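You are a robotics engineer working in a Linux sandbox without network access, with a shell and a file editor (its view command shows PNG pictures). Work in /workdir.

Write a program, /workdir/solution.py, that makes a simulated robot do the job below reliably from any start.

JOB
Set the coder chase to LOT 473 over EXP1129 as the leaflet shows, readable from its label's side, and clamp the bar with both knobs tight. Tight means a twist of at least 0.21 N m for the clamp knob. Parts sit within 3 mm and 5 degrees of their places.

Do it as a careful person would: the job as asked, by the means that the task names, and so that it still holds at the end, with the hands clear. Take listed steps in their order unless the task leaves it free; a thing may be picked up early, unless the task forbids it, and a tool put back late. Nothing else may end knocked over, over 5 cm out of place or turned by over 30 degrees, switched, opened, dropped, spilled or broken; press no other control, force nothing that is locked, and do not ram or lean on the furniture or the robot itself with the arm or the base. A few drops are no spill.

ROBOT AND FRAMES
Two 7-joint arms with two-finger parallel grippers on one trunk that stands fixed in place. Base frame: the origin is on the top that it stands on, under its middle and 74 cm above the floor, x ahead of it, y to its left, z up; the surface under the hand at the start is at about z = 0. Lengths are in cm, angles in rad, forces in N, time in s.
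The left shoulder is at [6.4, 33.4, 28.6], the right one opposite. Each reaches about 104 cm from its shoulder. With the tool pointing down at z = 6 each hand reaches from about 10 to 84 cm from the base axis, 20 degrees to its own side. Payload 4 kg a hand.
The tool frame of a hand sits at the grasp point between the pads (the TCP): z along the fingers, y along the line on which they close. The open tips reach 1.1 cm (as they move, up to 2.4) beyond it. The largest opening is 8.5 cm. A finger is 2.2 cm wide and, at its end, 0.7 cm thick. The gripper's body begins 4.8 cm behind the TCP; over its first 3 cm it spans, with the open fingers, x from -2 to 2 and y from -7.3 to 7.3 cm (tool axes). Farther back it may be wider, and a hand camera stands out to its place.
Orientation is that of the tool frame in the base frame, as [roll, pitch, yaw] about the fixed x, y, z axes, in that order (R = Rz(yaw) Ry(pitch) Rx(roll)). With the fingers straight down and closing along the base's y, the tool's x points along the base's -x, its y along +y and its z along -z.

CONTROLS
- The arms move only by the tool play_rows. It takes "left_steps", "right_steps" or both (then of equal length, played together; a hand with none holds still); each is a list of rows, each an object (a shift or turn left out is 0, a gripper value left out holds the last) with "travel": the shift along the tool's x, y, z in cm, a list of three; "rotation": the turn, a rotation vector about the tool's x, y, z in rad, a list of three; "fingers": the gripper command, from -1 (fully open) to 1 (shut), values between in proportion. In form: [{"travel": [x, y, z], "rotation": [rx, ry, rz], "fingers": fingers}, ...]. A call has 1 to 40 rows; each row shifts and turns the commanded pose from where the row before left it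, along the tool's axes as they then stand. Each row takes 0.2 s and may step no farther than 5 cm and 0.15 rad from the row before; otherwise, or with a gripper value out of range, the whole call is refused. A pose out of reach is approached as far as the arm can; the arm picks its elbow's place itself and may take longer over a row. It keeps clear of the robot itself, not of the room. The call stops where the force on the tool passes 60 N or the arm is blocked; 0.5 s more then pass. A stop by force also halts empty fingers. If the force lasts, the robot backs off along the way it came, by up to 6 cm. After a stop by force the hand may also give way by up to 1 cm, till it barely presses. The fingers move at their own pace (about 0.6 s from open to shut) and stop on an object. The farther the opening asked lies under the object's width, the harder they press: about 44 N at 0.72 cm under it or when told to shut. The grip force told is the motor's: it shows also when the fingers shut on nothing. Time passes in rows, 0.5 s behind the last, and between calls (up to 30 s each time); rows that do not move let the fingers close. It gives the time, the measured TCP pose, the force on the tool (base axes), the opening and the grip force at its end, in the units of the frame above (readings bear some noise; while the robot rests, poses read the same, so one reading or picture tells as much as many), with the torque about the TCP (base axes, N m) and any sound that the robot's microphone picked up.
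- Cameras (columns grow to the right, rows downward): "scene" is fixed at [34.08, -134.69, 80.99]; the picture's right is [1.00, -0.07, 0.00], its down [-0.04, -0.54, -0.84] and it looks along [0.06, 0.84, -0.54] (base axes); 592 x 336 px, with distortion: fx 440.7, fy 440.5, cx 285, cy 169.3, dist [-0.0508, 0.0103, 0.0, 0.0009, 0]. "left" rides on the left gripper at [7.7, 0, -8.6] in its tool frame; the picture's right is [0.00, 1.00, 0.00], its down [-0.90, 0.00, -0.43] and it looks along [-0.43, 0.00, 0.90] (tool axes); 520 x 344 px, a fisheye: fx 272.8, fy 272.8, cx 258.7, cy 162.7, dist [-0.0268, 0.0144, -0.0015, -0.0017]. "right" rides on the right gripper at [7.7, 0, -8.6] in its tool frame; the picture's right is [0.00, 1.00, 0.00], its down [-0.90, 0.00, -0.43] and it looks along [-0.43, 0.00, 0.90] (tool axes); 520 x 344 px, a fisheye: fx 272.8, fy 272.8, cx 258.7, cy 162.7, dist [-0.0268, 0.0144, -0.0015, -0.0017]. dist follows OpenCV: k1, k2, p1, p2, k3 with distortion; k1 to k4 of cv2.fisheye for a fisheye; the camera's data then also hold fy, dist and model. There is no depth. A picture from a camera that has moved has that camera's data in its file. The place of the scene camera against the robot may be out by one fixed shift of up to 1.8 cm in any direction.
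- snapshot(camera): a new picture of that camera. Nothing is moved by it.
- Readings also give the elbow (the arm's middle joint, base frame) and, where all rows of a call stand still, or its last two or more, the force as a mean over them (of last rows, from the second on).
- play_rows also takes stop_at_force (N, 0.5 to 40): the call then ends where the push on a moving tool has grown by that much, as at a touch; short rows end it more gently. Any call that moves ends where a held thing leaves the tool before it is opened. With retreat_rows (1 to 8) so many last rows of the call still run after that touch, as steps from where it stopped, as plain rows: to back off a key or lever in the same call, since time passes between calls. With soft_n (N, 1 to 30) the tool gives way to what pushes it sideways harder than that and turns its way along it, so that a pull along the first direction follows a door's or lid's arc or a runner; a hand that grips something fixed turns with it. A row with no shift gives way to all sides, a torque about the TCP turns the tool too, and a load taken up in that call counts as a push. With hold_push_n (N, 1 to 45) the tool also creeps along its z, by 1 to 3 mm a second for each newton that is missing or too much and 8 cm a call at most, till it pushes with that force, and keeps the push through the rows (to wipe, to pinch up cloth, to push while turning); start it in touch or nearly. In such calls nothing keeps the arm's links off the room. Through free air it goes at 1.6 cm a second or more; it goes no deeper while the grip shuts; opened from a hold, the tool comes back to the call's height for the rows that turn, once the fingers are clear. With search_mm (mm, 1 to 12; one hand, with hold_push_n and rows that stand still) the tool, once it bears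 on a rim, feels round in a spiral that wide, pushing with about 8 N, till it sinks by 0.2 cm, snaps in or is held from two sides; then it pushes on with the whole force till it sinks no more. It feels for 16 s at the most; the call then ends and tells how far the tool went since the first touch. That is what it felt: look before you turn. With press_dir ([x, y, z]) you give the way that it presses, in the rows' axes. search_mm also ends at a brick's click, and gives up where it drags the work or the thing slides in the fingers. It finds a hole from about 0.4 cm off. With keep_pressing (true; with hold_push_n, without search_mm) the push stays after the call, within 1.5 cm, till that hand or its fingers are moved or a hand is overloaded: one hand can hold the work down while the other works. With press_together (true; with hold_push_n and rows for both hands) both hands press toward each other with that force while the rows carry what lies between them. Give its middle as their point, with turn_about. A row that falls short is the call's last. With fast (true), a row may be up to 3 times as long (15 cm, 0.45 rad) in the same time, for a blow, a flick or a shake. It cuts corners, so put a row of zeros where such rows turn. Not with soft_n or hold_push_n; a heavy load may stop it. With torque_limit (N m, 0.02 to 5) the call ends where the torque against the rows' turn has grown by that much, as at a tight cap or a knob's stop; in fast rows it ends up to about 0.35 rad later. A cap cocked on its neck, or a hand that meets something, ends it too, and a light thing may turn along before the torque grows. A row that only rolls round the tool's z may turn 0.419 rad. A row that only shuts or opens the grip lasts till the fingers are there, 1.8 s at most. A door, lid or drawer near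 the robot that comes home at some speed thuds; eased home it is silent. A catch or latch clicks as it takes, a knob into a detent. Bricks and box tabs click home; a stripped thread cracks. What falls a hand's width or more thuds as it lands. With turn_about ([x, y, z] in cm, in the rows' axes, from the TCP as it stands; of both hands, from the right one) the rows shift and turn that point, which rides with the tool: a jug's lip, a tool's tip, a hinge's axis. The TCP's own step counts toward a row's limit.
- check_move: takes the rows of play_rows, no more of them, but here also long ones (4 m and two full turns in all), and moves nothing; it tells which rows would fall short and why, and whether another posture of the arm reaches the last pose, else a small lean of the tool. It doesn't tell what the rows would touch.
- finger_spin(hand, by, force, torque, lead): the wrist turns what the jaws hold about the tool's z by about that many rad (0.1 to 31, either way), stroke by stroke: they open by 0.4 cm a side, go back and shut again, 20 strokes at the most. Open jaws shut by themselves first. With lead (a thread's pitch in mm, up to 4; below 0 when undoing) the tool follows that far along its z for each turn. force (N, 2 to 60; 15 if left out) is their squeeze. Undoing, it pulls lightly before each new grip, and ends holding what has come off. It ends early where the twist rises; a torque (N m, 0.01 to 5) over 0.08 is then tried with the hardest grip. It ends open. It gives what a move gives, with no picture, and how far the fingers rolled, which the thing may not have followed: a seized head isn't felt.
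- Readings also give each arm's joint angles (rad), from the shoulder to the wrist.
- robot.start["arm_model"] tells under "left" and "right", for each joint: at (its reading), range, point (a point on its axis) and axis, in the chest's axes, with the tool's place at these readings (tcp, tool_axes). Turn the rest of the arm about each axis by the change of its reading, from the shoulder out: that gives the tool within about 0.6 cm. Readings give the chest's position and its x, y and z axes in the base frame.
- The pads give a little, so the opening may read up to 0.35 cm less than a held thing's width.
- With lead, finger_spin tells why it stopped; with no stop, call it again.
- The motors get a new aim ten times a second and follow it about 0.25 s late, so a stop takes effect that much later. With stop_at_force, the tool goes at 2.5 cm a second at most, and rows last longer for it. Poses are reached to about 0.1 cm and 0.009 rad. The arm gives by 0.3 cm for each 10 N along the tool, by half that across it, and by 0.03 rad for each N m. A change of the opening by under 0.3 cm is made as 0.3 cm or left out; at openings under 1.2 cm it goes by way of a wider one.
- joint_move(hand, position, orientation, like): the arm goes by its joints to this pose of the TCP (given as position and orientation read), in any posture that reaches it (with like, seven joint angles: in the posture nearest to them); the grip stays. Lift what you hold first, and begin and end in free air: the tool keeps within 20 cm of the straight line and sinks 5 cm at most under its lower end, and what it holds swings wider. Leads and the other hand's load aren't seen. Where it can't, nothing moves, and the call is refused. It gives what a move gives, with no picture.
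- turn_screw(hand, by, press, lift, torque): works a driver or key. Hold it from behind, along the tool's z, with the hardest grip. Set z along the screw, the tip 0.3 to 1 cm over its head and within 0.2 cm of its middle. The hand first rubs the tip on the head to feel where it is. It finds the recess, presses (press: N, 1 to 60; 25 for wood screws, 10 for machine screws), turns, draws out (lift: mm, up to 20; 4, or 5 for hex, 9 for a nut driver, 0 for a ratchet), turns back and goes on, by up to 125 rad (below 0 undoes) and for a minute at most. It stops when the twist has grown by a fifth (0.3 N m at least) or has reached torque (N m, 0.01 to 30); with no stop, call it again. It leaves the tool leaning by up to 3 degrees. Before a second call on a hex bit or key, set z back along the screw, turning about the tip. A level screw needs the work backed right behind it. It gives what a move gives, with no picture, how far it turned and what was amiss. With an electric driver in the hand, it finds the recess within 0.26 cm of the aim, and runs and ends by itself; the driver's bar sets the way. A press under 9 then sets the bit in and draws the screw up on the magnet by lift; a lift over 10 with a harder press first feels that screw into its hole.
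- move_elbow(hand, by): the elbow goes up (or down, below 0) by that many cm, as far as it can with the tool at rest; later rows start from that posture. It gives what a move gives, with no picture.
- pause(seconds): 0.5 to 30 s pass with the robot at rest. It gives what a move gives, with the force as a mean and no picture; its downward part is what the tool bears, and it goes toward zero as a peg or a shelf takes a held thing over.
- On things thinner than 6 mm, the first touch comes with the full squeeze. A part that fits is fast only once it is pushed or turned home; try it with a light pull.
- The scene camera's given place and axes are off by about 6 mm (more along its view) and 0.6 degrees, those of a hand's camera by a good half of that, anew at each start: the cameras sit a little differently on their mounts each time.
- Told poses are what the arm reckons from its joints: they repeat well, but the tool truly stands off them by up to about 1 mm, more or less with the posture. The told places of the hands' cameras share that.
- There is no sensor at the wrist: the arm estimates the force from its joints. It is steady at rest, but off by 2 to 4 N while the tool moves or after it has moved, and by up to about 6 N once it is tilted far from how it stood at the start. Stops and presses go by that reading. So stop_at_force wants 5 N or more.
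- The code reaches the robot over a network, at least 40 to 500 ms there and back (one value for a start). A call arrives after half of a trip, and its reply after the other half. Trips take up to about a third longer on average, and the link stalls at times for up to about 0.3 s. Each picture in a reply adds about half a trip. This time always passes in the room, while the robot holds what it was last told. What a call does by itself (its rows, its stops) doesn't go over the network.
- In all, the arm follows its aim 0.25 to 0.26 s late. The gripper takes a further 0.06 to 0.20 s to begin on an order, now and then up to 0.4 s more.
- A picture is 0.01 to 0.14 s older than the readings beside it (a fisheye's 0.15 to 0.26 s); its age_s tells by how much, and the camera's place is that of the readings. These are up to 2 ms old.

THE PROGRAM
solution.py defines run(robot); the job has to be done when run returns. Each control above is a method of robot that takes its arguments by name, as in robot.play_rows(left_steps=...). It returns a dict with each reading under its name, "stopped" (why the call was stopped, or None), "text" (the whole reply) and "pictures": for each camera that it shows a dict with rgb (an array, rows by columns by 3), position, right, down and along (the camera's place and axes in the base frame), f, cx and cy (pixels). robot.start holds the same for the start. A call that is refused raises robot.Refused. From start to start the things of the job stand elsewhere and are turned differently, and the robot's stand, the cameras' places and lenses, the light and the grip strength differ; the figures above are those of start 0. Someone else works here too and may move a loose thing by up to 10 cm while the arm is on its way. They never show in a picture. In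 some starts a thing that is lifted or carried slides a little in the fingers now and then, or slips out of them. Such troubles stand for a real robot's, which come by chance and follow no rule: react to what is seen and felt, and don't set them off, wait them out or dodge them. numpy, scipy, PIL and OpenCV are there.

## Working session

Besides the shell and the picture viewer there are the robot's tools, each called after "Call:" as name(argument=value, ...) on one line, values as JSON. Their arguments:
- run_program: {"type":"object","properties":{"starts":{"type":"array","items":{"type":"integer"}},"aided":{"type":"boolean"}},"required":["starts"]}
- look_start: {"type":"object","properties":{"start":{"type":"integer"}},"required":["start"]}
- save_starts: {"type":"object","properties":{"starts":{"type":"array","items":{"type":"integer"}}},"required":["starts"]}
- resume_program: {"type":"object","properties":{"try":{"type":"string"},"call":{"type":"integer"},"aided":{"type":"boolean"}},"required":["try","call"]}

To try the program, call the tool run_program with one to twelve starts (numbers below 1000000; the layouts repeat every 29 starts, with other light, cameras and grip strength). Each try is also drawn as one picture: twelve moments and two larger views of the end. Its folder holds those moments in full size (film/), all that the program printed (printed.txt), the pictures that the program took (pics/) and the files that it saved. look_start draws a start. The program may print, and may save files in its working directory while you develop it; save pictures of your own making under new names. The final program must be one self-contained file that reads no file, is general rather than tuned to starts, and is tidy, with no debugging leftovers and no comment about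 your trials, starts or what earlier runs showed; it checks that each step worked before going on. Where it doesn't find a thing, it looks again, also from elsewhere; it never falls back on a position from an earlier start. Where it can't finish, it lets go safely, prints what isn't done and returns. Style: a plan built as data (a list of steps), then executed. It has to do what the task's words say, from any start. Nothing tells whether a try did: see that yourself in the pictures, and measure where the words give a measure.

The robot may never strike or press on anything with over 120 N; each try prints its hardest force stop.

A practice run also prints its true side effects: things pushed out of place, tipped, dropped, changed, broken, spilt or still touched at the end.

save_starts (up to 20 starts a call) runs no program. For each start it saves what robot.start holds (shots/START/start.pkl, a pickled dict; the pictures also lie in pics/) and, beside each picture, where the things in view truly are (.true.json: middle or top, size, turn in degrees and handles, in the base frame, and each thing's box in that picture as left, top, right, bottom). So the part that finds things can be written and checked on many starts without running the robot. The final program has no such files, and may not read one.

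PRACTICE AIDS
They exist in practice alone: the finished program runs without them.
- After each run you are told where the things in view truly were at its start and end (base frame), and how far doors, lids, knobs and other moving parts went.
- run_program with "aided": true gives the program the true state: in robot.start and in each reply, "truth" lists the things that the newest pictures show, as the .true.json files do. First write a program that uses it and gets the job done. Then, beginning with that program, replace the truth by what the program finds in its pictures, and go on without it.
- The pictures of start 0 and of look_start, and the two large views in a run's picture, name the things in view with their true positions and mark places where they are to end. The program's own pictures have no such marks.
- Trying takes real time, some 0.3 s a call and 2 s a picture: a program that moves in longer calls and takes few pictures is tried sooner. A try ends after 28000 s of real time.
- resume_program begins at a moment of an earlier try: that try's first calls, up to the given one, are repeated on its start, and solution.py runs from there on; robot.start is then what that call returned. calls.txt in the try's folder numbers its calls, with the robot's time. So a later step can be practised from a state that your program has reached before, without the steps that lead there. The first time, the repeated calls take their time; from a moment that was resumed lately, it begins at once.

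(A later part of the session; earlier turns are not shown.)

```bash
cd /workdir && cat dev/p6_hand.py dev/p8_grips.py
```

```text
# ---------------------------------------------------------------- moving a hand

TRAVEL_FLOOR, HOVER = 7.4, 8.0
NO_BALLS = np.zeros((0, 4))


def finger_command(opening):
    return float(np.clip(1 - 2 * opening / FULL_OPENING, -1, 1))


def rows_along(start, tools, pace):
    """Rows from the start through poses that lie close together; pace is the share of the longest allowed step."""
    def size(a, b):
        return max(np.divide(apart(a, b), (4.6, 0.14))) / pace

    rows, at = [], start
    for tool, later in zip(tools, [*tools[1:], None]):
        if later is None or size(at, later) > 1:
            count = math.ceil(size(at, tool) + 1e-9)
            stops = [at] + [between(at, tool, (i + 1) / count) for i in range(count)]
            rows += [{"travel": step[:3, 3].tolist(), "rotation": turn_vector(step[:3, :3]).tolist()}
                     for step in (inverse(a) @ b for a, b in zip(stops, stops[1:]))]
            at = tool
    return rows


def way_out(tool, rise=0.0):
    """Poses from a grip up to where the hand may travel: straight up by rise, then back along the fingers."""
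    back = (HOVER - rise) / max(-tool[2, 2], 0.5)
    return np.array([raised(tool, z) for z in np.arange(0, rise, 0.75)]
                    + [raised(tool, rise) @ frame((0, 0, -z)) for z in np.linspace(0, back, 9)])


class Hand:
    """One arm with its gripper, its camera and the part that it holds."""

    def __init__(self, cell, name):
        self.cell, self.name, self.robot = cell, name, cell.robot
        self.arm = Arm(name, cell.robot.start)
        camera = Picture(cell.robot.start["pictures"][name], [])
        self.camera = inverse(self.tool) @ camera.told
        self.mount, self.calibrated = np.eye(4), False
        self.tint, self.last_picture = None, camera
        self.rest, self.failures = None, []
        self.berth, self.load, self.held_at = None, None, None

    def reading(self, key):
        return np.array(self.cell.readings[f"{self.name}_{key}"], float)

    @property
    def other(self):
        return next(hand for hand in self.cell.hands if hand is not self)

    @property
    def tool(self):
        return frame(self.reading("position"), Rotation.from_euler("xyz", self.reading("orientation")).as_rotvec())

    @property
    def opening(self):
        return float(self.reading("gripper_width"))

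    @property
    def polar(self):
        """The tool's polar values, with the spin counted the way the last joint is wound."""
        values, wound = self.arm.polar(self.tool), -self.arm.signs[6] * self.reading("joint angles")[6]
        values[3] = wound + wrap(values[3] - wound)
        return values

    def solids(self, tool=None):
        """The arm and hand as they stand, or as they would with the tool at that pose."""
        elbow = self.reading("elbow") if tool is None else self.arm.posture(tool[None])[1][0]
        tool = self.tool if tool is None else tool
        return self.arm.solids(tool, elbow) + [box(tool, (-2.2, -7.3, -10), (2.2, 7.3, 2)),
                                               box(tool, (-6.5, -5, -19), (10, 5, -8))]

    def blockers(self, tool, opening):
        """What hides things from the hand's own camera."""
        return [*self.cell.fixtures, *self.arm.column(), *self.other.arm.column(), *finger_boxes(tool, opening)]

    def slack(self, tools, opening, load=NO_BALLS, among=None, other=None):
        """How much room each tool pose has to spare; below zero it is too close to something or out of reach.

        A travelling hand stays above all that is low.  One that works among low solids keeps clear of each.
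        Unless its solids are given, the other arm is taken to rest.
        """
        _, elbows, wrists, joint_room = self.arm.posture(tools)
        balls = np.vstack([hand_balls(opening), load])
        centres = tools[:, None, :3, 3] + balls[:, :3] @ tools[:, :3, :3].transpose(0, 2, 1)
        links, link_radii = self.arm.link_balls(elbows, wrists)
        own = len(balls) - len(load)
        margin = 1.0 if among is None else 0.0
        gaps = [20 * joint_room] + [(solid.distance(centres) - balls[:, 3]).min(axis=1) - 1 - margin
                                    for solid in self.arm.column()]
        other = self.other.solids(self.other.rest) if other is None else other
        for solid, keep in [(s, 0.8) for s in self.cell.fixtures + other[:2]] + [(s, 2.0) for s in other[2:]]:
            gaps.append((solid.distance(centres) - balls[:, 3]).min(axis=1) - keep - margin)
            gaps.append((solid.distance(links) - link_radii).min(axis=1) - keep + 0.3)
        if among is None:
            gaps.append((centres[..., 2] - balls[:, 3]).min(axis=1) - TRAVEL_FLOOR)
        else:
            gaps.append((centres[:, :own, 2] - balls[:own, 3]).min(axis=1) - 0.1)
            gaps += [(solid.distance(centres) - balls[:, 3]).min(axis=1) - 0.25 for solid in among]
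        return np.min(gaps, axis=0)

    def shunned(self, tool):
        """What speaks against a pose because the hand has failed to get to one like it."""
        return 4.0 * sum(max(np.divide(apart(tool, failed), (3, 0.1))) < 1 for failed in self.failures)

    def load_balls(self):
        return NO_BALLS if self.load is None else self.load.balls(self.held_at)

    def route(self, goal, opening):
        """A short way to the goal through free air, as tool poses; the hand swings round its shoulder."""
        other, load = self.other.solids(), self.load_balls()

        def slack(tools):
            return self.slack(tools, opening, load, other=other)

        ends = np.array([self.polar, self.arm.polar(goal)])
        least = min(slack(np.array([self.tool, goal])).min(), 0) - 0.15
        if slack(self.arm.sweep(*ends)).min() > least:
            return self.arm.sweep(*ends)
        dice = np.random.default_rng(0)
        near = ends[dice.integers(0, 2, (300, 6)), np.arange(6)]
        near += dice.normal(0, 1, near.shape) * (0.3, 8, 8, 0.8, 0.1, 0.1) * dice.random((300, 1)) + (0, 0, 4, 0, 0, 0)
        far = dice.uniform((-2.2, 24, 18, -2.8, 0, 0), (2.2, 60, 42, 2.8, 0, 0), (150, 6))
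        nodes = np.vstack([near, far])
        nodes = np.vstack([ends, nodes[(slack(self.arm.from_polar(nodes)) > 0.3) & (np.abs(nodes[:, 3]) < 3)]])
        costs = np.linalg.norm((nodes[:, None] - nodes) * (50, 1, 1, 25, 30, 30), axis=-1)
        queue, done, tests = [(costs[0, n] + costs[n, 1], costs[0, n], n, [0]) for n in range(2, len(nodes))], {0}, 0
        heapq.heapify(queue)
        while queue and tests < 1500:
            _, cost, node, path = heapq.heappop(queue)
            if node in done:
                continue
            tests += 1
            if slack(self.arm.sweep(nodes[path[-1]], nodes[node])).min() <= least:
                continue
            path = path + [node]
            if node == 1:
                return np.concatenate([self.arm.sweep(nodes[a], nodes[b]) for a, b in zip(path, path[1:])])
            done.add(node)
            for n in set(range(1, len(nodes))) - done:
                total = cost + costs[node, n] + 5
                heapq.heappush(queue, (total + 2 * costs[n, 1], total, n, path))
        raise Trouble(f"no free way for the {self.name} hand")

    def call(self, control, **arguments):
        try:
            self.cell.readings = reply = getattr(self.robot, control)(**arguments)
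        except self.robot.Refused as refusal:
            raise Trouble(f"{control} was refused: {refusal}") from refusal
        if self.load is not None:
            self.load.pose = self.tool @ self.held_at
            if self.opening < self.berth.grip.width - 0.7:
                part, self.load = self.load, None
                self.cell.forget(part)
                raise Trouble(f"{part} slipped out of the fingers")
        return reply

    def play(self, rows, **options):
        return self.call("play_rows", **{f"{self.name}_steps": rows}, **options)

    def follow(self, tools, pace=1.0, opening=None):
        """Moves through poses in free air, after the robot has confirmed that it reaches them."""
        tools = list(tools)
        while tools:
            count = len(tools)
            while len(rows_along(self.tool, tools[:count], pace)) > 38:
                count = count * 3 // 4
            rows, tools = rows_along(self.tool, tools[:count], pace) + [{}], tools[count:]
            verdict = self.robot.check_move(**{f"{self.name}_steps": rows})["text"]
            if "fall short" in verdict:
                raise Trouble(verdict)
            if opening is not None:
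                rows[0]["fingers"] = finger_command(opening)
            stopped = self.play(rows)["stopped"]
            if stopped:
                raise Trouble(f"the {self.name} hand was stopped: {stopped}")

    def feel(self, tools, force=8.0):
        """Moves slowly through poses; tells whether it got to the last without touching anything."""
        stopped = self.play(rows_along(self.tool, list(tools), 0.25) + [{}], stop_at_force=force)["stopped"]
        D('feel', six(inverse(tools[-1]) @ self.tool), self.reading("contact_force"))  #D
        return not stopped

    def travel(self, goal, opening=None):
        """Goes to a pose above the parts, with the other arm out of the way."""
        if self.rest is not goal:
            self.other.withdraw()
            self.cell.busy = self
        try:
            self.follow(self.route(goal, max(self.opening, opening or 0)), opening=opening)
        except Trouble:
            self.failures.append(goal)
            raise
        if np.linalg.norm(self.arm.posture(goal[None])[1][0] - self.reading("elbow")) > 7:
            self.call("move_elbow", hand=self.name, by=15)

    def straighten(self):
        """Takes up the plain posture with the elbow on top; the tool has to be high in free air."""
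        plain = self.arm.posture(self.tool[None])[0][0]
        if np.abs(plain - self.reading("joint angles")).max() > 0.6:
            self.call("joint_move", hand=self.name, position=self.reading("position").tolist(),
                      orientation=self.reading("orientation").tolist(), like=plain.tolist())

    def withdraw(self):
        if max(np.divide(apart(self.tool, self.rest), (2, 0.2))) > 1:
            self.travel(self.rest)

    def set_fingers(self, opening):
        self.play([{"fingers": finger_command(opening)}])

    def leave(self):
        """Goes up from its berth, the way that has room, to where it may travel."""
        top = self.berth.way_in()[0][2, 3]
        if self.tool[2, 3] < top - 0.5:
            way = way_out(self.tool, self.berth.rise)
            self.follow(way[1:max(np.count_nonzero(way[:, 2, 3] < top + 0.3), 2)], 0.5)

    def let_go(self):
        self.load = None
        self.set_fingers(self.berth.opening)
        self.leave()

    def picture(self):
        data = self.robot.snapshot(camera=self.name)["pictures"][self.name]
        blockers = self.blockers(self.tool, self.opening) + self.other.solids() + self.solids()[2:4]
        self.last_picture = picture = Picture(data, blockers, self.tint)
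        picture.pose = picture.told @ self.mount
        picture.tool = picture.told @ inverse(self.camera)
        return picture

    def preview(self, tool, opening):
        """A stand-in for the picture from that pose, to tell what it would show."""
        picture = copy.copy(self.last_picture)
        picture.pose, picture.blockers = tool @ self.camera, self.blockers(tool, opening)
        return picture


# ---------------------------------------------------------------- choosing grips

RELAY_COST = 3.0
STROKE_ANGLE = 2 * math.pi / 5


@dataclass(eq=False)
class Grip:
    """The tool's pose in a part's axes, the width between the fingers, and how much is to be said against it."""
    tool: np.ndarray
    width: float
    cost: float


def pinch(point, yaw, lean, beyond, width, cost):
    """The grip whose finger tips reach so far beyond a point of the part."""
    return Grip(pointing_down(*point, yaw, lean) @ frame((0, 0, beyond - tip_reach(width))), width, cost)


def block_grips():
    """The best grip takes the head by its ends, a little to the right, so the fingers pass the block set before it."""
    for quarter in range(4):
        yaw, width = quarter * math.pi / 2, 2 * HEAD_HALF[1 - quarter % 2]
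        if quarter % 2 == 0:
            yield pinch((0.25, 0, -0.75), yaw, 0, 0.45, width, 0)
        for lean in (0, 0.16, 0.32, 0.48, 0.64, 0.79, -0.16, -0.32, -0.55, -0.79):
            yield pinch((0, 0, -0.75), yaw, lean, 0.15, width, 0.5 + 2 * abs(lean) + (lean < 0))


GRIPS = {
    "type": list(block_grips()),
    "bar": [pinch((x, 0, -0.5), 0, lean, 0.28 - 1.1 * abs(lean), 2 * BAR_HALF[1], abs(x - 1.8) + 8 * abs(lean))
            for x in (1.8, 3.2, 4.6) for lean in (0, 0.2)],
    "knob": [pinch((0, 0, -0.95), 0, lean, 0.3, 3.0, 4 * abs(lean)) for lean in (0, 0.25, 0.5, -0.25)],
}


@dataclass(eq=False)
class Berth:
    """A hand at a part that has the given pose, with the opening and the way out for which there is room."""
    hand: Hand
    grip: Grip
    pose: np.ndarray
    opening: float
    rise: float
    cost: float

    def way_in(self, pose=None):
        return way_out((self.pose if pose is None else pose) @ self.grip.tool, self.rise)[::-1]


def berths(cell, part, poses, hands=None, grips=None, plays=(2.0, 1.2, 0.7), rises=(4.3, 1.0), cost=0.0):
    """All the ways in which a hand can stand at the part, were it at one of these poses."""
    among, found = cell.low_solids(poses[0], [part]), []
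    for hand, pose, grip in itertools.product(hands or cell.hands, poses, grips or GRIPS[part.kind]):
        tool, load = pose @ grip.tool, part.balls(inverse(grip.tool))
        if tool[2, 2] > -0.6 or hand.arm.posture(tool[None])[3][0] < 0:
            continue
        for rise, play in itertools.product(rises, plays):
            way = way_out(tool, rise)
            slack = min(hand.slack(way, grip.width + play, among=among).min(),
                        hand.slack(way[:1], grip.width, among=among)[0])
            if slack > 0 and hand.slack(way[-1:], grip.width + play, load)[0] > -1:
                reach = hand.arm.posture(way)[3].min()
                price = cost + grip.cost + 0.5 * (plays[0] - play) + 0.2 * (rises[0] - rise) + max(1 - 8 * reach, 0)
                found.append(Berth(hand, grip, pose, grip.width + play, rise, price + hand.shunned(way[-1])))
                break
    return sorted(found, key=lambda berth: berth.cost)


def free_spots(cell, part, towards):
    """Spots of bare bench with room to set the part down and take it up again, the handiest first."""
    radius = 15 if part.kind == "bar" else 5
    bare = cv2.erode(cv2.morphologyEx(cell.top.astype(np.uint8), cv2.MORPH_CLOSE, np.ones((13, 13), np.uint8)),
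                     cv2.getStructuringElement(cv2.MORPH_ELLIPSE, (21, 21)))
    spots = REACHED[::6, ::6][bare[::6, ::6] > 0]
    solids = cell.fixtures + [hand.arm.column()[0] for hand in cell.hands] + cell.low_solids(part.pose, [part], 200)
    room = np.min([solid.distance(spots + 2 * UP) for solid in solids], axis=0)
    detour = np.linalg.norm(spots - part.pose[:3, 3], axis=1) + np.linalg.norm(spots - towards[:3, 3], axis=1)
    order = np.argsort(detour - 8 * np.minimum(room, radius + 3))
    return spots[order][room[order] > (3 if part.kind == "bar" else radius)]


def standing_poses(cell, part, spot):
    """The poses in which the part has room to stand at that spot."""
    solids = cell.low_solids(frame(spot), [part]) + cell.fixtures
    poses = [flat(*spot[:2], yaw, HEIGHTS[part.kind]) for yaw in np.arange(0, 2 * math.pi, math.pi / 4)]
    return [pose for pose in poses if min(solid.distance(part.balls(pose)[:, :3]).min() for solid in solids) > 3]


def plan_carry(cell, part, ends):
    """The berths at which to take the part and to leave it: one of the ends, or a free spot for a change of grip."""
    def price(take, leave):
        spin = abs(take.hand.arm.polar(take.way_in()[0])[3] - leave.hand.arm.polar(leave.way_in()[0])[3])
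        return (take.cost + leave.cost + 0.4 * (take.hand is not cell.busy) + 1.0 * (not take.hand.calibrated)
                + 0.05 * spin)

    takes = berths(cell, part, part.likes(part.pose))
    if not takes or not ends:
        raise Trouble(f"no hand has room to {'set' if takes else 'take'} {part}")
    direct = [(price(take, end), take, end) for take in takes for end in ends
              if take.hand is end.hand and take.grip is end.grip]
    best = min(direct, key=lambda option: option[0], default=(np.inf,))
    floor = takes[0].cost + ends[0].cost + ends[0].grip.cost + RELAY_COST
    for count, spot in enumerate(free_spots(cell, part, ends[0].pose)[:150]):
        if best[0] < floor + 1.5 + count / 15:
            break
        for pose in standing_poses(cell, part, spot):
            onward = next((again.cost + end.cost for end in ends[:4]
                           for again in berths(cell, part, part.likes(pose), [end.hand], [end.grip], (2.0,), (4.3,))), None)
            for take in takes[:6] if onward is not None else ():
                for leave in berths(cell, part, [pose], [take.hand], [take.grip], (2.0,), (4.3,)):
                    best = min(best, (price(take, leave) + onward + RELAY_COST, take, leave), key=lambda o: o[0])
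    if len(best) == 1:
        raise Trouble(f"there is no way to carry {part}")
    return best[1:]


def spare_berth(cell, hand):
    """Where the hand can stand the part that it holds on the bench."""
    part, grip = hand.load, Grip(inverse(hand.held_at), hand.berth.grip.width, 0)
    for spot in free_spots(cell, part, part.pose)[:100]:
        poses = standing_poses(cell, part, spot)
        found = poses and berths(cell, part, poses, [hand], [grip], (2.0,), (4.3,))
        if found:
            return min(found, key=lambda berth: berth.cost + apart(berth.pose, part.pose)[1])
    raise Trouble(f"there is no room to put {part} down")


def pocket_berths(cell, part, seat):
    """Where the fingers have no room beside the other blocks, they let go above them and the block slides home."""
    found = berths(cell, part, [seat], plays=(0.8,), rises=(3.0,))
    for short in (1.15, 1.5):
        early = berths(cell, part, [raised(seat, short)], plays=(0.8,), rises=(3 - short,), cost=4 * short)
        found += [berth for berth in early if not any(b.hand is berth.hand and b.grip is berth.grip for b in found)]
    return sorted(found, key=lambda berth: berth.cost)


def bar_berths(cell, part, seat):
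    return berths(cell, part, part.likes(seat), plays=(1.2,), rises=(3.3,))


def knob_berths(cell, part, seat):
    """The hand has to stand upright over the stud, with room for a stroke before and behind it."""
    def has_room(berth):
        tools = np.array([berth.pose @ berth.grip.tool @ flat(0, 0, roll) for roll in span(STROKE_ANGLE / 2, 0.2)])
        return berth.hand.slack(tools, berth.opening, among=cell.low_solids(seat, [part])).min() > 0

    return list(filter(has_room, berths(cell, part, part.likes(seat), None, GRIPS["knob"][:1], (1.2,), (2.2,))))
```

```bash
cd /workdir && cat dev/p9_job.py
```

```text
# ---------------------------------------------------------------- handling the parts

ON_THE_BENCH = (0.2, 0.2, 0, 0, 0, 0.05)


def wanted(cell, kind, sign=""):
    """A loose part of that kind; it is looked for if none is known."""
    def known():
        return [part for part in cell.loose() if (part.kind, part.sign) == (kind, sign)]

    if not cell.search(known, cell.last_seen.get(sign or kind)):
        raise Trouble(f"{Part(kind, None, sign)} is not in sight")
    return max(known(), key=lambda part: part.match)


def look_at(cell, hand, part):
    """Corrects the pose of a loose part from a picture taken above it."""
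    picture, name = hand.picture(), str(part)
    shows = part in cell.take_in(picture)
    if part.kind == "bar" and part in cell.parts:
        part.pose, shows = fit_part(picture, part, part.pose, (1, 1, 0, 0, 0, 0.1))
    if not shows:
        cell.forget(part)
    if not shows or str(part) != name:
        raise Trouble(f"{name} is not where it was")


def take(cell, part, berth):
    """Looks at the part from above it, grips it where it now is and lifts it."""
    hand, part.pose, part.look = berth.hand, berth.pose, None
    hand.travel(berth.way_in()[0], berth.opening)
    look_at(cell, hand, part)
    D('take', hand.name, str(part), six(inverse(berth.pose) @ part.pose), xyy(part.pose), part.match, berth.opening, six(berth.grip.tool))  #D
    again = berths(cell, part, [part.pose], [hand], [berth.grip])
    if not again or max(np.divide(apart(part.pose, berth.pose), (2.5, 0.4))) > 1:
        raise Trouble(f"{part} has to be taken in another way")
    hand.berth = berth = again[0]
    way = berth.way_in()
    hand.follow(way[:6], 0.6, berth.opening)
    if hand.feel(way[6:]):
        hand.set_fingers(0)
        D('gripped', hand.opening, hand.reading("gripper_force"))  #D
        picture = hand.picture()
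        pose, shows = fit_part(picture, part, part.pose, ON_THE_BENCH)
        if shows and -0.45 < hand.opening - berth.grip.width < 0.25:
            hand.load, hand.held_at = part, inverse(picture.tool) @ pose
            if part.kind == "type":
                hand.held_at[:3, :3] = berth.grip.tool[:3, :3].T
                part.look = face_look(picture, picture.tool @ hand.held_at)
            D('held', six(berth.grip.tool @ hand.held_at))  #D
            hand.leave()
            return
    hand.let_go()
    raise Trouble(f"{part} was not gripped")


def measure_load(hand):
    """Corrects where the held part sits in the fingers, between which it can slide and turn; returns the picture."""
    picture, part = hand.picture(), hand.load
    expected, across = picture.tool @ hand.held_at, np.abs(hand.held_at[1, :3])
    spread = np.r_[(0.12, 0.12, 0.5) * (1.1 - across), 0.005 + across * (0.01 if part.kind == "knob" else 0.1)]
    pose, shows = fit_part(picture, part, expected, spread)
    D('load', six(inverse(expected) @ pose))  #D
    if shows:
        hand.held_at = inverse(picture.tool) @ pose
    picture.blockers += Part(part.kind, picture.tool @ hand.held_at).solids()
    return picture, shows


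def set_down(cell, berth):
    """Stands the held part on the bench."""
    hand, part = berth.hand, berth.hand.load
    hand.travel(berth.way_in()[0])
    picture, _ = measure_load(hand)
    cell.take_in(picture)
    if not berths(cell, part, [berth.pose], [hand], [berth.grip], (1.2,), (berth.rise,)):
        raise Trouble(f"the place for {part} is taken")
    hand.berth = berth
    way = way_out(berth.pose @ inverse(hand.held_at), berth.rise)[::-1]
    hand.follow(way[:6], 0.6)
    hand.feel([*way[6:], raised(way[-1], -0.3)], 6)
    hand.let_go()
    part.pose = berth.pose


def bring(cell, part, seat, berths_for):
    """Gets the part into a hand with a grip that suits its seat, which is given in the chase's axes.

    The hand ends above the seat.
    """
    for _ in range(6):
        ends = berths_for(cell, part, cell.chase.pose @ seat)
        start, end = plan_carry(cell, part, ends)
        if not start.hand.calibrated:
            cell.calibrate(start.hand)
            continue
        take(cell, part, start)
        if end in ends:
            end.hand.travel(end.way_in()[0])
            end.hand.berth = end
            return end.hand
        set_down(cell, end)
    raise Trouble(f"{part} cannot be brought to its place")


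def lower_into_place(cell, hand, entry, beyond=0.0):
    """Lowers the held part to its berth, feeling for the way in where it meets an edge entry above that."""
    part, berth = hand.load, hand.berth
    place = inverse(cell.chase.pose) @ berth.pose
    for _ in range(3):
        picture, shows = measure_load(hand)
        cell.fit_chase(picture)
        goal = cell.chase.pose @ place @ inverse(hand.held_at)
        way = way_out(goal, berth.rise)[::-1]
        if not shows or apart(goal, berth.pose @ berth.grip.tool)[1] > 0.25:
            raise Trouble(f"{part} has slid too far in the fingers")
        hand.follow([tool for tool in way if tool[2, 3] > goal[2, 3] + entry + 0.5], 0.5)
        hand.feel([raised(goal, -beyond)])
        if (hand.tool - goal)[2, 3] > entry / 2:
            hand.play([{}] * 2, hold_push_n=6, search_mm=4, press_dir=(-hand.tool[2, :3]).tolist())
            D('searched', six(inverse(goal) @ hand.tool), [(k, v) for k, v in cell.readings.items() if not k.startswith(('left', 'right', 'chest', 'text', 'pict'))])  #D
        if (hand.tool - goal)[2, 3] < entry / 2:
            return
        hand.leave()
    raise Trouble(f"{part} does not go into its place")


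def check_seat(cell, hand, part, seat):
    """How high the part stands above its seat, as the hand's camera shows it; None if it isn't there."""
    part.look, seat = None, cell.chase.pose @ seat
    pose, shows = fit_part(hand.picture(), part, seat, (0.04, 0.04, 0.5, 0.003, 0.003, 0.02))
    D('seated', six(inverse(seat) @ pose), shows)  #D
    return (pose - seat)[2, 3] if shows else None


def press_home(cell, hand, seat):
    """Pushes a block down with the shut fingers."""
    tool = hand.tool
    tool[:3, 3] = (cell.chase.pose @ seat)[:3, 3] - tip_reach(0) * tool[:3, 2]
    hand.set_fingers(0)
    hand.follow([raised(tool, 4)], 0.5)
    hand.feel([tool], 12)
    hand.leave()
    hand.set_fingers(hand.berth.opening)


def recover(cell):
    """After a trouble, the hands end empty and above the parts, and the chase's place is known."""
    for hand in cell.hands:
        if hand.berth:
            hand.play([{}])
            hand.leave()
    if cell.leaflet is not None and not cell.search(lambda: cell.chase in cell.parts, cell.last_seen.get("chase")):
        raise Trouble("the chase is not in sight")
    for hand in cell.hands:
        if hand.load:
            set_down(cell, spare_berth(cell, hand))


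# ---------------------------------------------------------------- the steps of the job

LEAD, THREAD_LENGTH, TWIST = 0.125, 0.75, 0.35


def survey(cell):
    cell.look_round()
    cell.search(lambda: cell.chase in cell.parts and not cell.lacking())
    if cell.chase not in cell.parts:
        raise Trouble("the chase is not in sight")


def set_type(cell, sign, pocket):
    part, seat = wanted(cell, "type", sign), pocket_place(pocket)
    hand = bring(cell, part, seat, pocket_berths)
    short = (hand.berth.pose - cell.chase.pose @ seat)[2, 3]
    lower_into_place(cell, hand, TYPE_HEIGHT - HEAD_HEIGHT - short)
    hand.let_go()
    height = check_seat(cell, hand, part, seat)
    if height is not None and height > 0.45:
        press_home(cell, hand, seat)
        height = check_seat(cell, hand, part, seat)
    if height is None or height > 0.45:
        cell.forget(part)
        raise Trouble(f"{part} does not sit in its pocket")
    part.pose, part.placed, cell.filled[pocket] = cell.chase.pose @ seat, True, part


def lay_bar(cell):
    part, seat = wanted(cell, "bar"), frame((0, 0, SHOULDER + BAR_HEIGHT))
    hand = bring(cell, part, seat, bar_berths)
    lower_into_place(cell, hand, STUD_TIP - SHOULDER, 0.2)
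    hand.let_go()
    height = check_seat(cell, hand, part, seat)
    if height is None or height > 0.45:
        cell.forget(part)
        raise Trouble("the bar does not lie on the type")
    part.pose, part.placed = cell.chase.pose @ seat, True


def turn_tight(hand):
    """Turns the knob between the fingers stroke by stroke; tells whether the twist rose to TWIST three times over."""
    middle, turned, stops = hand.tool, 0.0, 0
    while stops < 3 and turned < 2 * math.pi * (THREAD_LENGTH / LEAD + 3):
        sunk = min(turned / (2 * math.pi) * LEAD, THREAD_LENGTH)
        start = middle @ flat(0, 0, -STROKE_ANGLE / 2, sunk)
        back, count = inverse(hand.tool) @ start, 12 if stops else 5
        rows = [{"fingers": finger_command(hand.berth.opening)}]
        rows += [{"travel": (back[:3, 3] / 5).tolist(), "rotation": (turn_vector(back[:3, :3]) / 5).tolist()}] * 5
        hand.play(rows)
        hand.set_fingers(0)
        if hand.opening < 2 * KNOB_RADIUS - 0.7:
            return False
        rows = [{"rotation": [0, 0, STROKE_ANGLE / count]}] * count
        stopped = hand.play(rows, torque_limit=TWIST)["stopped"]
        stops = stops + 1 if stopped else 0
        turned += yaw_of(inverse(start) @ hand.tool)
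        D('stroke', turned, stops, hand.opening, hand.reading("moment")[2], hand.reading("contact_force"), hand.reading("joint angles")[2], six(inverse(middle) @ hand.tool)[:3])  #D
    return stops == 3


def screw_knob(cell, x):
    part, seat = wanted(cell, "knob"), frame((x, 0, SHOULDER + BAR_HEIGHT + KNOB_HEIGHT))
    hand = bring(cell, part, raised(seat, THREAD_LENGTH), knob_berths)
    lower_into_place(cell, hand, STUD_TIP - SHOULDER - BAR_HEIGHT - THREAD_LENGTH, 0.3)
    hand.load = None
    tight = turn_tight(hand)
    hand.let_go()
    height = check_seat(cell, hand, part, seat)
    if height is None or height > 0.35 or not tight:
        cell.forget(part)
        raise Trouble("the knob is not tight")
    part.pose, part.placed = cell.chase.pose @ seat, True


def clear_hands(cell):
    for hand in cell.hands:
        hand.withdraw()


LINES = ("LOT 473", "EXP1129")
PLAN = [
    ("find the parts", survey),
    *((f"set {sign} in line {row + 1}", set_type, sign, (row, column))
      for row, line in enumerate(LINES) for column, sign in enumerate(line) if sign != " "),
    ("lay the bar over the studs", lay_bar),
    ("tighten the left knob", screw_knob, -STUD_X),
    ("tighten the right knob", screw_knob, STUD_X),
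    ("clear the hands", clear_hands),
]


def attempt(cell, name, step, *arguments):
    """Does a step, and does it again after a trouble; tells whether it is done."""
    for count in range(8):
        try:
            if count:
                recover(cell)
            step(cell, *arguments)
            return True
        except Trouble as trouble:
            print(f"{name}: {trouble}")
            D('TROUBLE', trouble)  #D
    return False


def run(robot):
    cell = Cell(robot)
    for index, step in enumerate(PLAN):
        if SKIP(cell, index): continue  #D
        if not attempt(cell, *step):
            for last_step in (recover, clear_hands):
                with contextlib.suppress(Trouble):
                    last_step(cell)
            print("Not done:", "; ".join(name for name, *_ in PLAN[index:]))
            return
    print("The chase is set and clamped.")
```

```bash
cd /workdir && cat dev/p3_picture.py dev/p4_room.py
```

```text
# ---------------------------------------------------------------- pictures


class Picture:
    """A picture with its camera, and the solids that are known to stand in its view."""

    def __init__(self, data, blockers, tint=None):
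        axes = np.array([data["right"], data["down"], data["along"]], float).T
        self.told = frame(data["position"], Rotation.from_matrix(axes).as_rotvec())
        self.pose = self.told
        self.focal, self.centre = np.array([data["f"], data["fy"]]), np.array([data["cx"], data["cy"]])
        self.lens, self.fisheye = np.array(data["dist"], float), data["model"] == "fisheye"
        self.blockers = list(blockers)
        self.rgb = data["rgb"].astype(np.float32)
        logs = np.log(cv2.GaussianBlur(self.rgb, (0, 0), 0.7) + 6)
        blue, light = logs[..., 2] - logs[..., 0], logs[..., 1]
        self.tint = self.bench_tint(blue, light) if tint is None else tint
        bench = (np.abs(blue - self.tint) < 0.07) & (light > 3.9)
        self.level = np.median(light[bench]) if bench.mean() > 0.02 else np.percentile(light, 65)
        # Both are zero on the bench's blue top, whatever the light and the camera's colour cast.
        self.blue, self.light = blue - self.tint, light - self.level

    @staticmethod
    def bench_tint(blue, light):
        values = blue[(light > 3.9) & (blue < 1.0)]
        tint = np.percentile(values, 90)
        for _ in range(5):
            tint = np.median(values[np.abs(values - tint) <= 0.1])
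        return tint

    @property
    def eye(self):
        return self.pose[:3, 3]

    def project(self, points, pose=None):
        pose = self.pose if pose is None else pose
        local = (points - pose[:3, 3]) @ pose[:3, :3]
        side, k = np.hypot(local[..., 0], local[..., 1]) + 1e-9, self.lens
        if self.fisheye:
            angle = np.arctan2(side, local[..., 2])
            radius = angle * np.polyval([k[3], k[2], k[1], k[0], 1], np.minimum(angle, 1.3) ** 2)
        else:
            slope = side / np.maximum(local[..., 2], 1e-3)
            radius = slope * np.polyval([k[4], k[1], k[0], 1], np.minimum(slope, 1.5) ** 2)
        return self.centre + self.focal * local[..., :2] * (radius / side)[..., None]

    def inside(self, pixels, border=3):
        size = np.array(self.rgb.shape[1::-1])
        within = ((pixels > border) & (pixels < size - 1 - border)).all(axis=-1)
        return within & (np.linalg.norm(pixels - self.centre, axis=-1) < 1.05 * self.focal[0])

    def sees(self, points, also=()):
        seen = self.inside(self.project(points))
        for solid in (*self.blockers, *also):
            seen[seen] = ~solid.hides(self.eye, points[seen])
        return seen

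    def sample(self, image, pixels):
        grid = pixels.astype(np.float32).reshape(-1, pixels.shape[-2], 2)
        values = cv2.remap(image, grid, None, cv2.INTER_LINEAR, borderMode=cv2.BORDER_REPLICATE)
        return values.reshape(pixels.shape[:-1] + image.shape[2:])

    def at(self, image, points):
        return self.sample(image, self.project(points))

    def sharpness(self, points):
        """Pixels to the centimetre on a level face, along its most foreshortened way."""
        way = self.eye - points
        return self.focal[0] * way[..., 2] / (way * way).sum(axis=-1)


def lattice(xs, ys, z=0.0):
    """Points in rows of equal y."""
    x, y = np.meshgrid(xs, ys)
    return np.stack([x, y, np.full(x.shape, z, float)], axis=-1)


def lattice_index(points, spots):
    """Rows and columns of the lattice points nearest to the spots."""
    index = np.round((spots - points[0, 0])[..., 1::-1] / (points[0, 1, 0] - points[0, 0, 0])).astype(int)
    return tuple(np.clip(index, 0, np.array(points.shape[:2]) - 1).T)


def span(half, step):
    count = round(half / step)
    return np.arange(-count, count + 1) * step


def blur(image, sigma):
    return cv2.GaussianBlur(np.asarray(image, np.float32), (0, 0), sigma)


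def best_matches(layers, pattern, points, yaws, count=1, gap=6.0):
    """Where a pattern, turned by any of the yaws, answers most to maps that lie over a lattice of points.

    pattern(x, y) gives one weight for each map.  The result is a list of (score, pose), best first.
    """
    step = points[0, 1, 0] - points[0, 0, 0]
    local = lattice(span(pattern.radius, step), span(pattern.radius, step))
    best, best_yaw = np.full(points.shape[:2], -np.inf), np.zeros(points.shape[:2])
    for yaw in yaws:
        x, y, _ = np.moveaxis(local @ turn(yaw * UP), -1, 0)
        weights = [np.asarray(w, np.float32) for w in pattern(x, y, yaw)]
        score = sum(cv2.filter2D(np.asarray(layer, np.float32), -1, w, borderType=cv2.BORDER_CONSTANT)
                    for layer, w in zip(layers, weights)) * step ** 2
        best_yaw[score > best] = yaw
        best = np.maximum(best, score)
    found = []
    for _ in range(count):
        index = np.unravel_index(best.argmax(), best.shape)
        found.append((best[index], flat(*points[index][:2], best_yaw[index])))
        best[np.linalg.norm(points - points[index], axis=-1) < gap] = -np.inf
    return found


def within(x, y, half_x, half_y, soft=0.25):
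    """1 inside a rectangle about the origin, 0 outside, with a soft rim."""
    return np.clip((half_x - np.abs(x)) / soft + 0.5, 0, 1) * np.clip((half_y - np.abs(y)) / soft + 0.5, 0, 1)


def bench_shows(picture, points):
    """Whether the picture has the bench's colour at each point."""
    return (np.abs(picture.at(picture.blue, points)) < 0.12) & (picture.at(picture.light, points) > -0.7)


def mosaic(pictures, points, feature, also=()):
    """The mean of feature(picture) over the pictures that see each point, weighted by their sharpness."""
    total, weight = 0.0, 0.0
    for picture in pictures:
        share = picture.sees(points, also) * np.maximum(picture.sharpness(points), 0) ** 2
        total, weight = total + share * feature(picture), weight + share
    return total / (weight + 1.0), np.sqrt(weight)


@dataclass
class Outline:
    """Points on a thing's edges, each with the way along its edge and the way in which a picture's value rises."""
    channel: str
    points: np.ndarray
    along: np.ndarray
    rising: np.ndarray
    least: float
    rim: bool = False
    either: bool = False

    @staticmethod
    def of(channel, sides, step, least, sign=1, rim=False):
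        """From sides (a, b) that go anticlockwise round an area; sign is 1 where the value is higher outside.

        With sign 0 it may be higher on either side.  Of a rim, only the sides count behind which the camera sees the bench.
        """
        points, along = [], []
        for a, b in np.array(sides, float):
            length = np.linalg.norm(b - a)
            count = max(1, round(length / step))
            points += [a + (b - a) * (i + 0.5) / count for i in range(count)]
            along += [(b - a) / length] * count
        rising = (sign or 1) * np.cross(along, UP)
        return Outline(channel, np.array(points), np.array(along), rising, least, rim, not sign)


def rectangle(x, y, z, half_x, half_y, trim=0.25):
    """Its four sides, without the corners."""
    corners = np.array([(x - half_x, y - half_y, z), (x + half_x, y - half_y, z),
                        (x + half_x, y + half_y, z), (x - half_x, y + half_y, z)])
    sides = []
    for a, b in zip(corners, np.roll(corners, -1, axis=0)):
        cut = trim * (b - a) / np.linalg.norm(b - a)
        sides.append((a + cut, b - cut))
    return sides


def circle(x, y, z, radius, count=16):
    corners = [(x + radius * math.cos(a), y + radius * math.sin(a), z) for a in np.linspace(0, 2 * math.pi, count + 1)]
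    return list(zip(corners, corners[1:]))


@dataclass
class Sighting:
    """Where a picture shows the points of an outline; only the place across each edge counts."""
    picture: Picture
    points: np.ndarray
    pixels: np.ndarray
    across: np.ndarray
    sought: int

    def errors(self, pose, camera=None):
        return ((self.picture.project(apply(pose, self.points), camera) - self.pixels) * self.across).sum(axis=1)


def sight(picture, pose, outline, reach, own=()):
    """Looks for each point of the outline up to reach from where it should show."""
    seen = picture.sees(apply(pose, outline.points), [Box(pose @ b.pose, b.half) for b in own])
    if outline.rim:
        seen &= ((apply(inverse(pose), picture.eye) - outline.points) * np.cross(outline.along, UP)).sum(axis=1) < 0
    points = outline.points[seen]
    if not len(points):
        return Sighting(picture, points, np.zeros((0, 2)), np.zeros((0, 2)), 0)
    pixels = picture.project(apply(pose, points))
    along, rising = (picture.project(apply(pose, points + 0.1 * way[seen])) - pixels
                     for way in (outline.along, outline.rising))
    along /= np.linalg.norm(along, axis=1, keepdims=True)
    across = along[:, ::-1] * (1, -1)
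    scale = (across * rising).sum(axis=1)
    across *= np.sign(scale)[:, None]
    reaches = np.maximum(np.abs(scale) * 10 * reach, 1.5)[:, None]
    offsets = span(reaches.max() + 1.5, 0.25)
    line = pixels[:, None] + across[:, None] * offsets[:, None]
    image = getattr(picture, outline.channel)
    profile = sum(picture.sample(image, line + along[:, None] * s) for s in (-1, 0, 1)) / 3
    slope = np.gradient(cv2.GaussianBlur(profile, (9, 1), 2.0), axis=1) * 4
    slope = np.abs(slope) if outline.either else slope
    peak = (slope > np.roll(slope, 1, 1)) & (slope >= np.roll(slope, -1, 1)) & (np.abs(offsets) <= reaches)
    worth = np.where(peak & (slope > outline.least), slope * (1 - 0.6 * (offsets / reaches) ** 2), 0)
    rows = np.flatnonzero(worth.max(axis=1) > 0)
    columns = worth[rows].argmax(axis=1)
    before, top, after = (slope[rows, columns + k] for k in (-1, 0, 1))
    found = offsets[columns] + 0.125 * (before - after) / (before - 2 * top + after)
    return Sighting(picture, points[rows], pixels[rows] + across[rows] * found[:, None], across[rows], len(points))


def nudged(pose, values):
    return pose @ frame(values[:3], values[3:6])


def refine(errors, start):
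    """The values near the start that make the errors least; one unit of each is about as far as it may be off."""
    return least_squares(lambda v: np.concatenate([v - 10, errors(v - 10)]), start + 10, diff_step=0.002,
                         max_nfev=25).x - 10


def softened(errors, scale):
    """Errors that count less and less beyond the scale."""
    return np.sign(errors) * np.sqrt(np.log1p((errors / scale) ** 2))


def fit_outlines(pictures, pose, outlines, spread, reaches, own=()):
    """The pose at which the outlines best meet the pictures' edges, and the share of each outline that does.

    spread says how far the pose may be off along and about its own axes.
    """
    spread, values = np.array(spread, float), np.zeros(6)
    for reach in reaches:
        groups = [[sight(p, nudged(pose, values * spread), outline, reach, own) for p in pictures]
                  for outline in outlines]

        def errors(v):
            moved = nudged(pose, v * spread)
            return np.concatenate([v] + [softened(s.errors(moved), max(4 * reach, 0.7)) for g in groups for s in g])
        values = least_squares(errors, values, max_nfev=15).x
    pose = nudged(pose, values * spread)
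    met = [sum((np.abs(s.errors(pose)) < max(4 * reaches[-1], 1.0)).sum() for s in group)
           / max(sum(s.sought for s in group), 8) for group in groups]
    return pose, np.array(met)


def fit_mount(pictures, pose, outlines, own):
    """How a camera truly sits on its mount, from its pictures of one thing that stands on the bench.

    The result is the camera's correction, the thing's pose and the least share of its outlines that a picture meets.
    """
    spread, values = np.array([0.4, 0.4, 0.4, 0.008, 0.008, 0.008, 1, 1, 0.05, 0.002, 0.002, 0.05]), np.zeros(12)
    for reach in (0.9, 0.6, 0.35, 0.2, 0.15):
        for picture in pictures:
            picture.pose = nudged(picture.told, values * spread)
        groups = [[sight(p, nudged(pose, (values * spread)[6:]), o, reach, own) for o in outlines] for p in pictures]

        def errors(v):
            moved, mount = nudged(pose, (v * spread)[6:]), nudged(np.eye(4), v * spread)
            return np.concatenate([v] + [softened(s.errors(moved, s.picture.told @ mount), max(4 * reach, 0.6))
                                         for group in groups for s in group])
        values = least_squares(errors, values, max_nfev=15).x
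    mount, pose = nudged(np.eye(4), values * spread), nudged(pose, (values * spread)[6:])
    met = [sum((np.abs(s.errors(pose, s.picture.told @ mount)) < 1).sum() for s in group)
           / max(sum(s.sought for s in group), 8) for group in groups]
    return mount, pose, min(met)


# ---------------------------------------------------------------- the bench and what stands on it for good

REACHED = lattice(np.arange(-25, 100, 0.5), np.arange(-95, 95, 0.5))
SHEET_WIDTH, SHEET_HEIGHT, SHEET_LEAN, WALL_BEHIND = 42.0, 31.3, math.radians(29), 19.0
TRAY_HALF, TRAY_TOP = (7.5, 5.3), 2.7


def sheet_of(leaflet):
    """The leaflet's sheet: x along its foot, y up its face."""
    return leaflet @ frame(rotvec=(math.pi / 2 - SHEET_LEAN, 0, 0))


def leaflet_solids(leaflet):
    """The sheet and its prop."""
    half = SHEET_WIDTH / 2 + 0.4
    return [box(sheet_of(leaflet), (-half, -0.4, -1.5), (half, SHEET_HEIGHT, 0.4)),
            box(leaflet, (-half, 0, -1), (half, WALL_BEHIND, 0.5)), box(leaflet, (-half, 9, 0), (half, WALL_BEHIND, 14))]


def find_wall(pictures, leaflet):
    """The back of the bench, where its blue top ends behind the leaflet."""
    sides = [((55, 0, 0), (24, 0, 0)), ((-24, 0, 0), (-55, 0, 0))]
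    wall, _ = fit_outlines(pictures, leaflet @ frame((0, WALL_BEHIND, 0)), [Outline.of("blue", sides, 2, 0.02, -1)],
                           (0, 3, 0, 0, 0, 0.1), (8, 4, 2))
    return wall


def find_leaflet(pictures):
    """The leaflet by its foot, a pale edge of its width on the blue top, and by the printed sheet above that."""
    def slope(picture, axis):
        paleness = np.clip(-picture.at(picture.blue, REACHED), 0.1, 0.3) * (picture.at(picture.light, REACHED) > -0.4)
        return np.gradient(blur(paleness, 1.2), axis=axis)

    def foot(x, y, yaw):
        along = 2 * within(x, y, SHEET_WIDTH / 2, 1.0) - within(x, y, SHEET_WIDTH / 2 + 8, 1.0)
        return -math.sin(yaw) * along, math.cos(yaw) * along
    foot.radius = SHEET_WIDTH / 2 + 9

    def printed(leaflet):
        face = apply(sheet_of(leaflet), lattice(span(19.5, 0.75), np.arange(1.5, 27, 0.75)))
        paper, seen = mosaic(pictures, face, lambda p: p.at(p.blue, face) < -0.2)
        ink, _ = mosaic(pictures, face, lambda p: p.at(np.abs(p.light - blur(p.light, 3)), face) > 0.1)
        return paper[seen > 2].mean() * min(ink[seen > 2].mean() / 0.15, 1) if (seen > 2).mean() > 0.3 else 0

    lean, half = sheet_of(np.eye(4)), SHEET_WIDTH / 2
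    outlines = []
    for side in (((-half, 0, 0), (half, 0, 0)), ((half, 1, 0), (half, 16, 0)), ((-half, 16, 0), (-half, 1, 0))):
        level = Outline.of("blue", [side], 1.5, 0.04)
        outlines.append(Outline("blue", *(apply(lean, v) for v in (level.points, level.along, level.rising)), 0.04))
    layers = [mosaic(pictures, REACHED, lambda p: slope(p, axis))[0] for axis in (1, 0)]
    best, leaflet = 0.0, None
    for _, pose in best_matches(layers, foot, REACHED, np.radians(np.arange(0, 360, 2)), count=12):
        if printed(pose) > 0.6:
            pose, met = fit_outlines(pictures, pose, outlines, (5, 2, 0, 0, 0, 0.1), (6, 3, 1.5))
            score = printed(pose) * met[0] * (met[1] + met[2]) / 2
            if score > best:
                best, leaflet = score, pose
    return leaflet, best


def find_trays(pictures):
    """The wooden trays, which hold spare type that is to be left alone."""
    points = REACHED + TRAY_TOP * UP

    def wood(picture):
        return (picture.at(picture.blue, points) < -0.6) & (picture.at(picture.light, points) > -1.0)

    def board(x, y, yaw):
        return [2 * within(x, y, *TRAY_HALF) - within(x, y, TRAY_HALF[0] + 1.5, TRAY_HALF[1] + 1.5)]
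    board.radius = 12

    found = best_matches([mosaic(pictures, points, wood)[0]], board, points, np.radians(np.arange(0, 180, 2)), 4, 12)
    return [pose for score, pose in found if score > 55]
```

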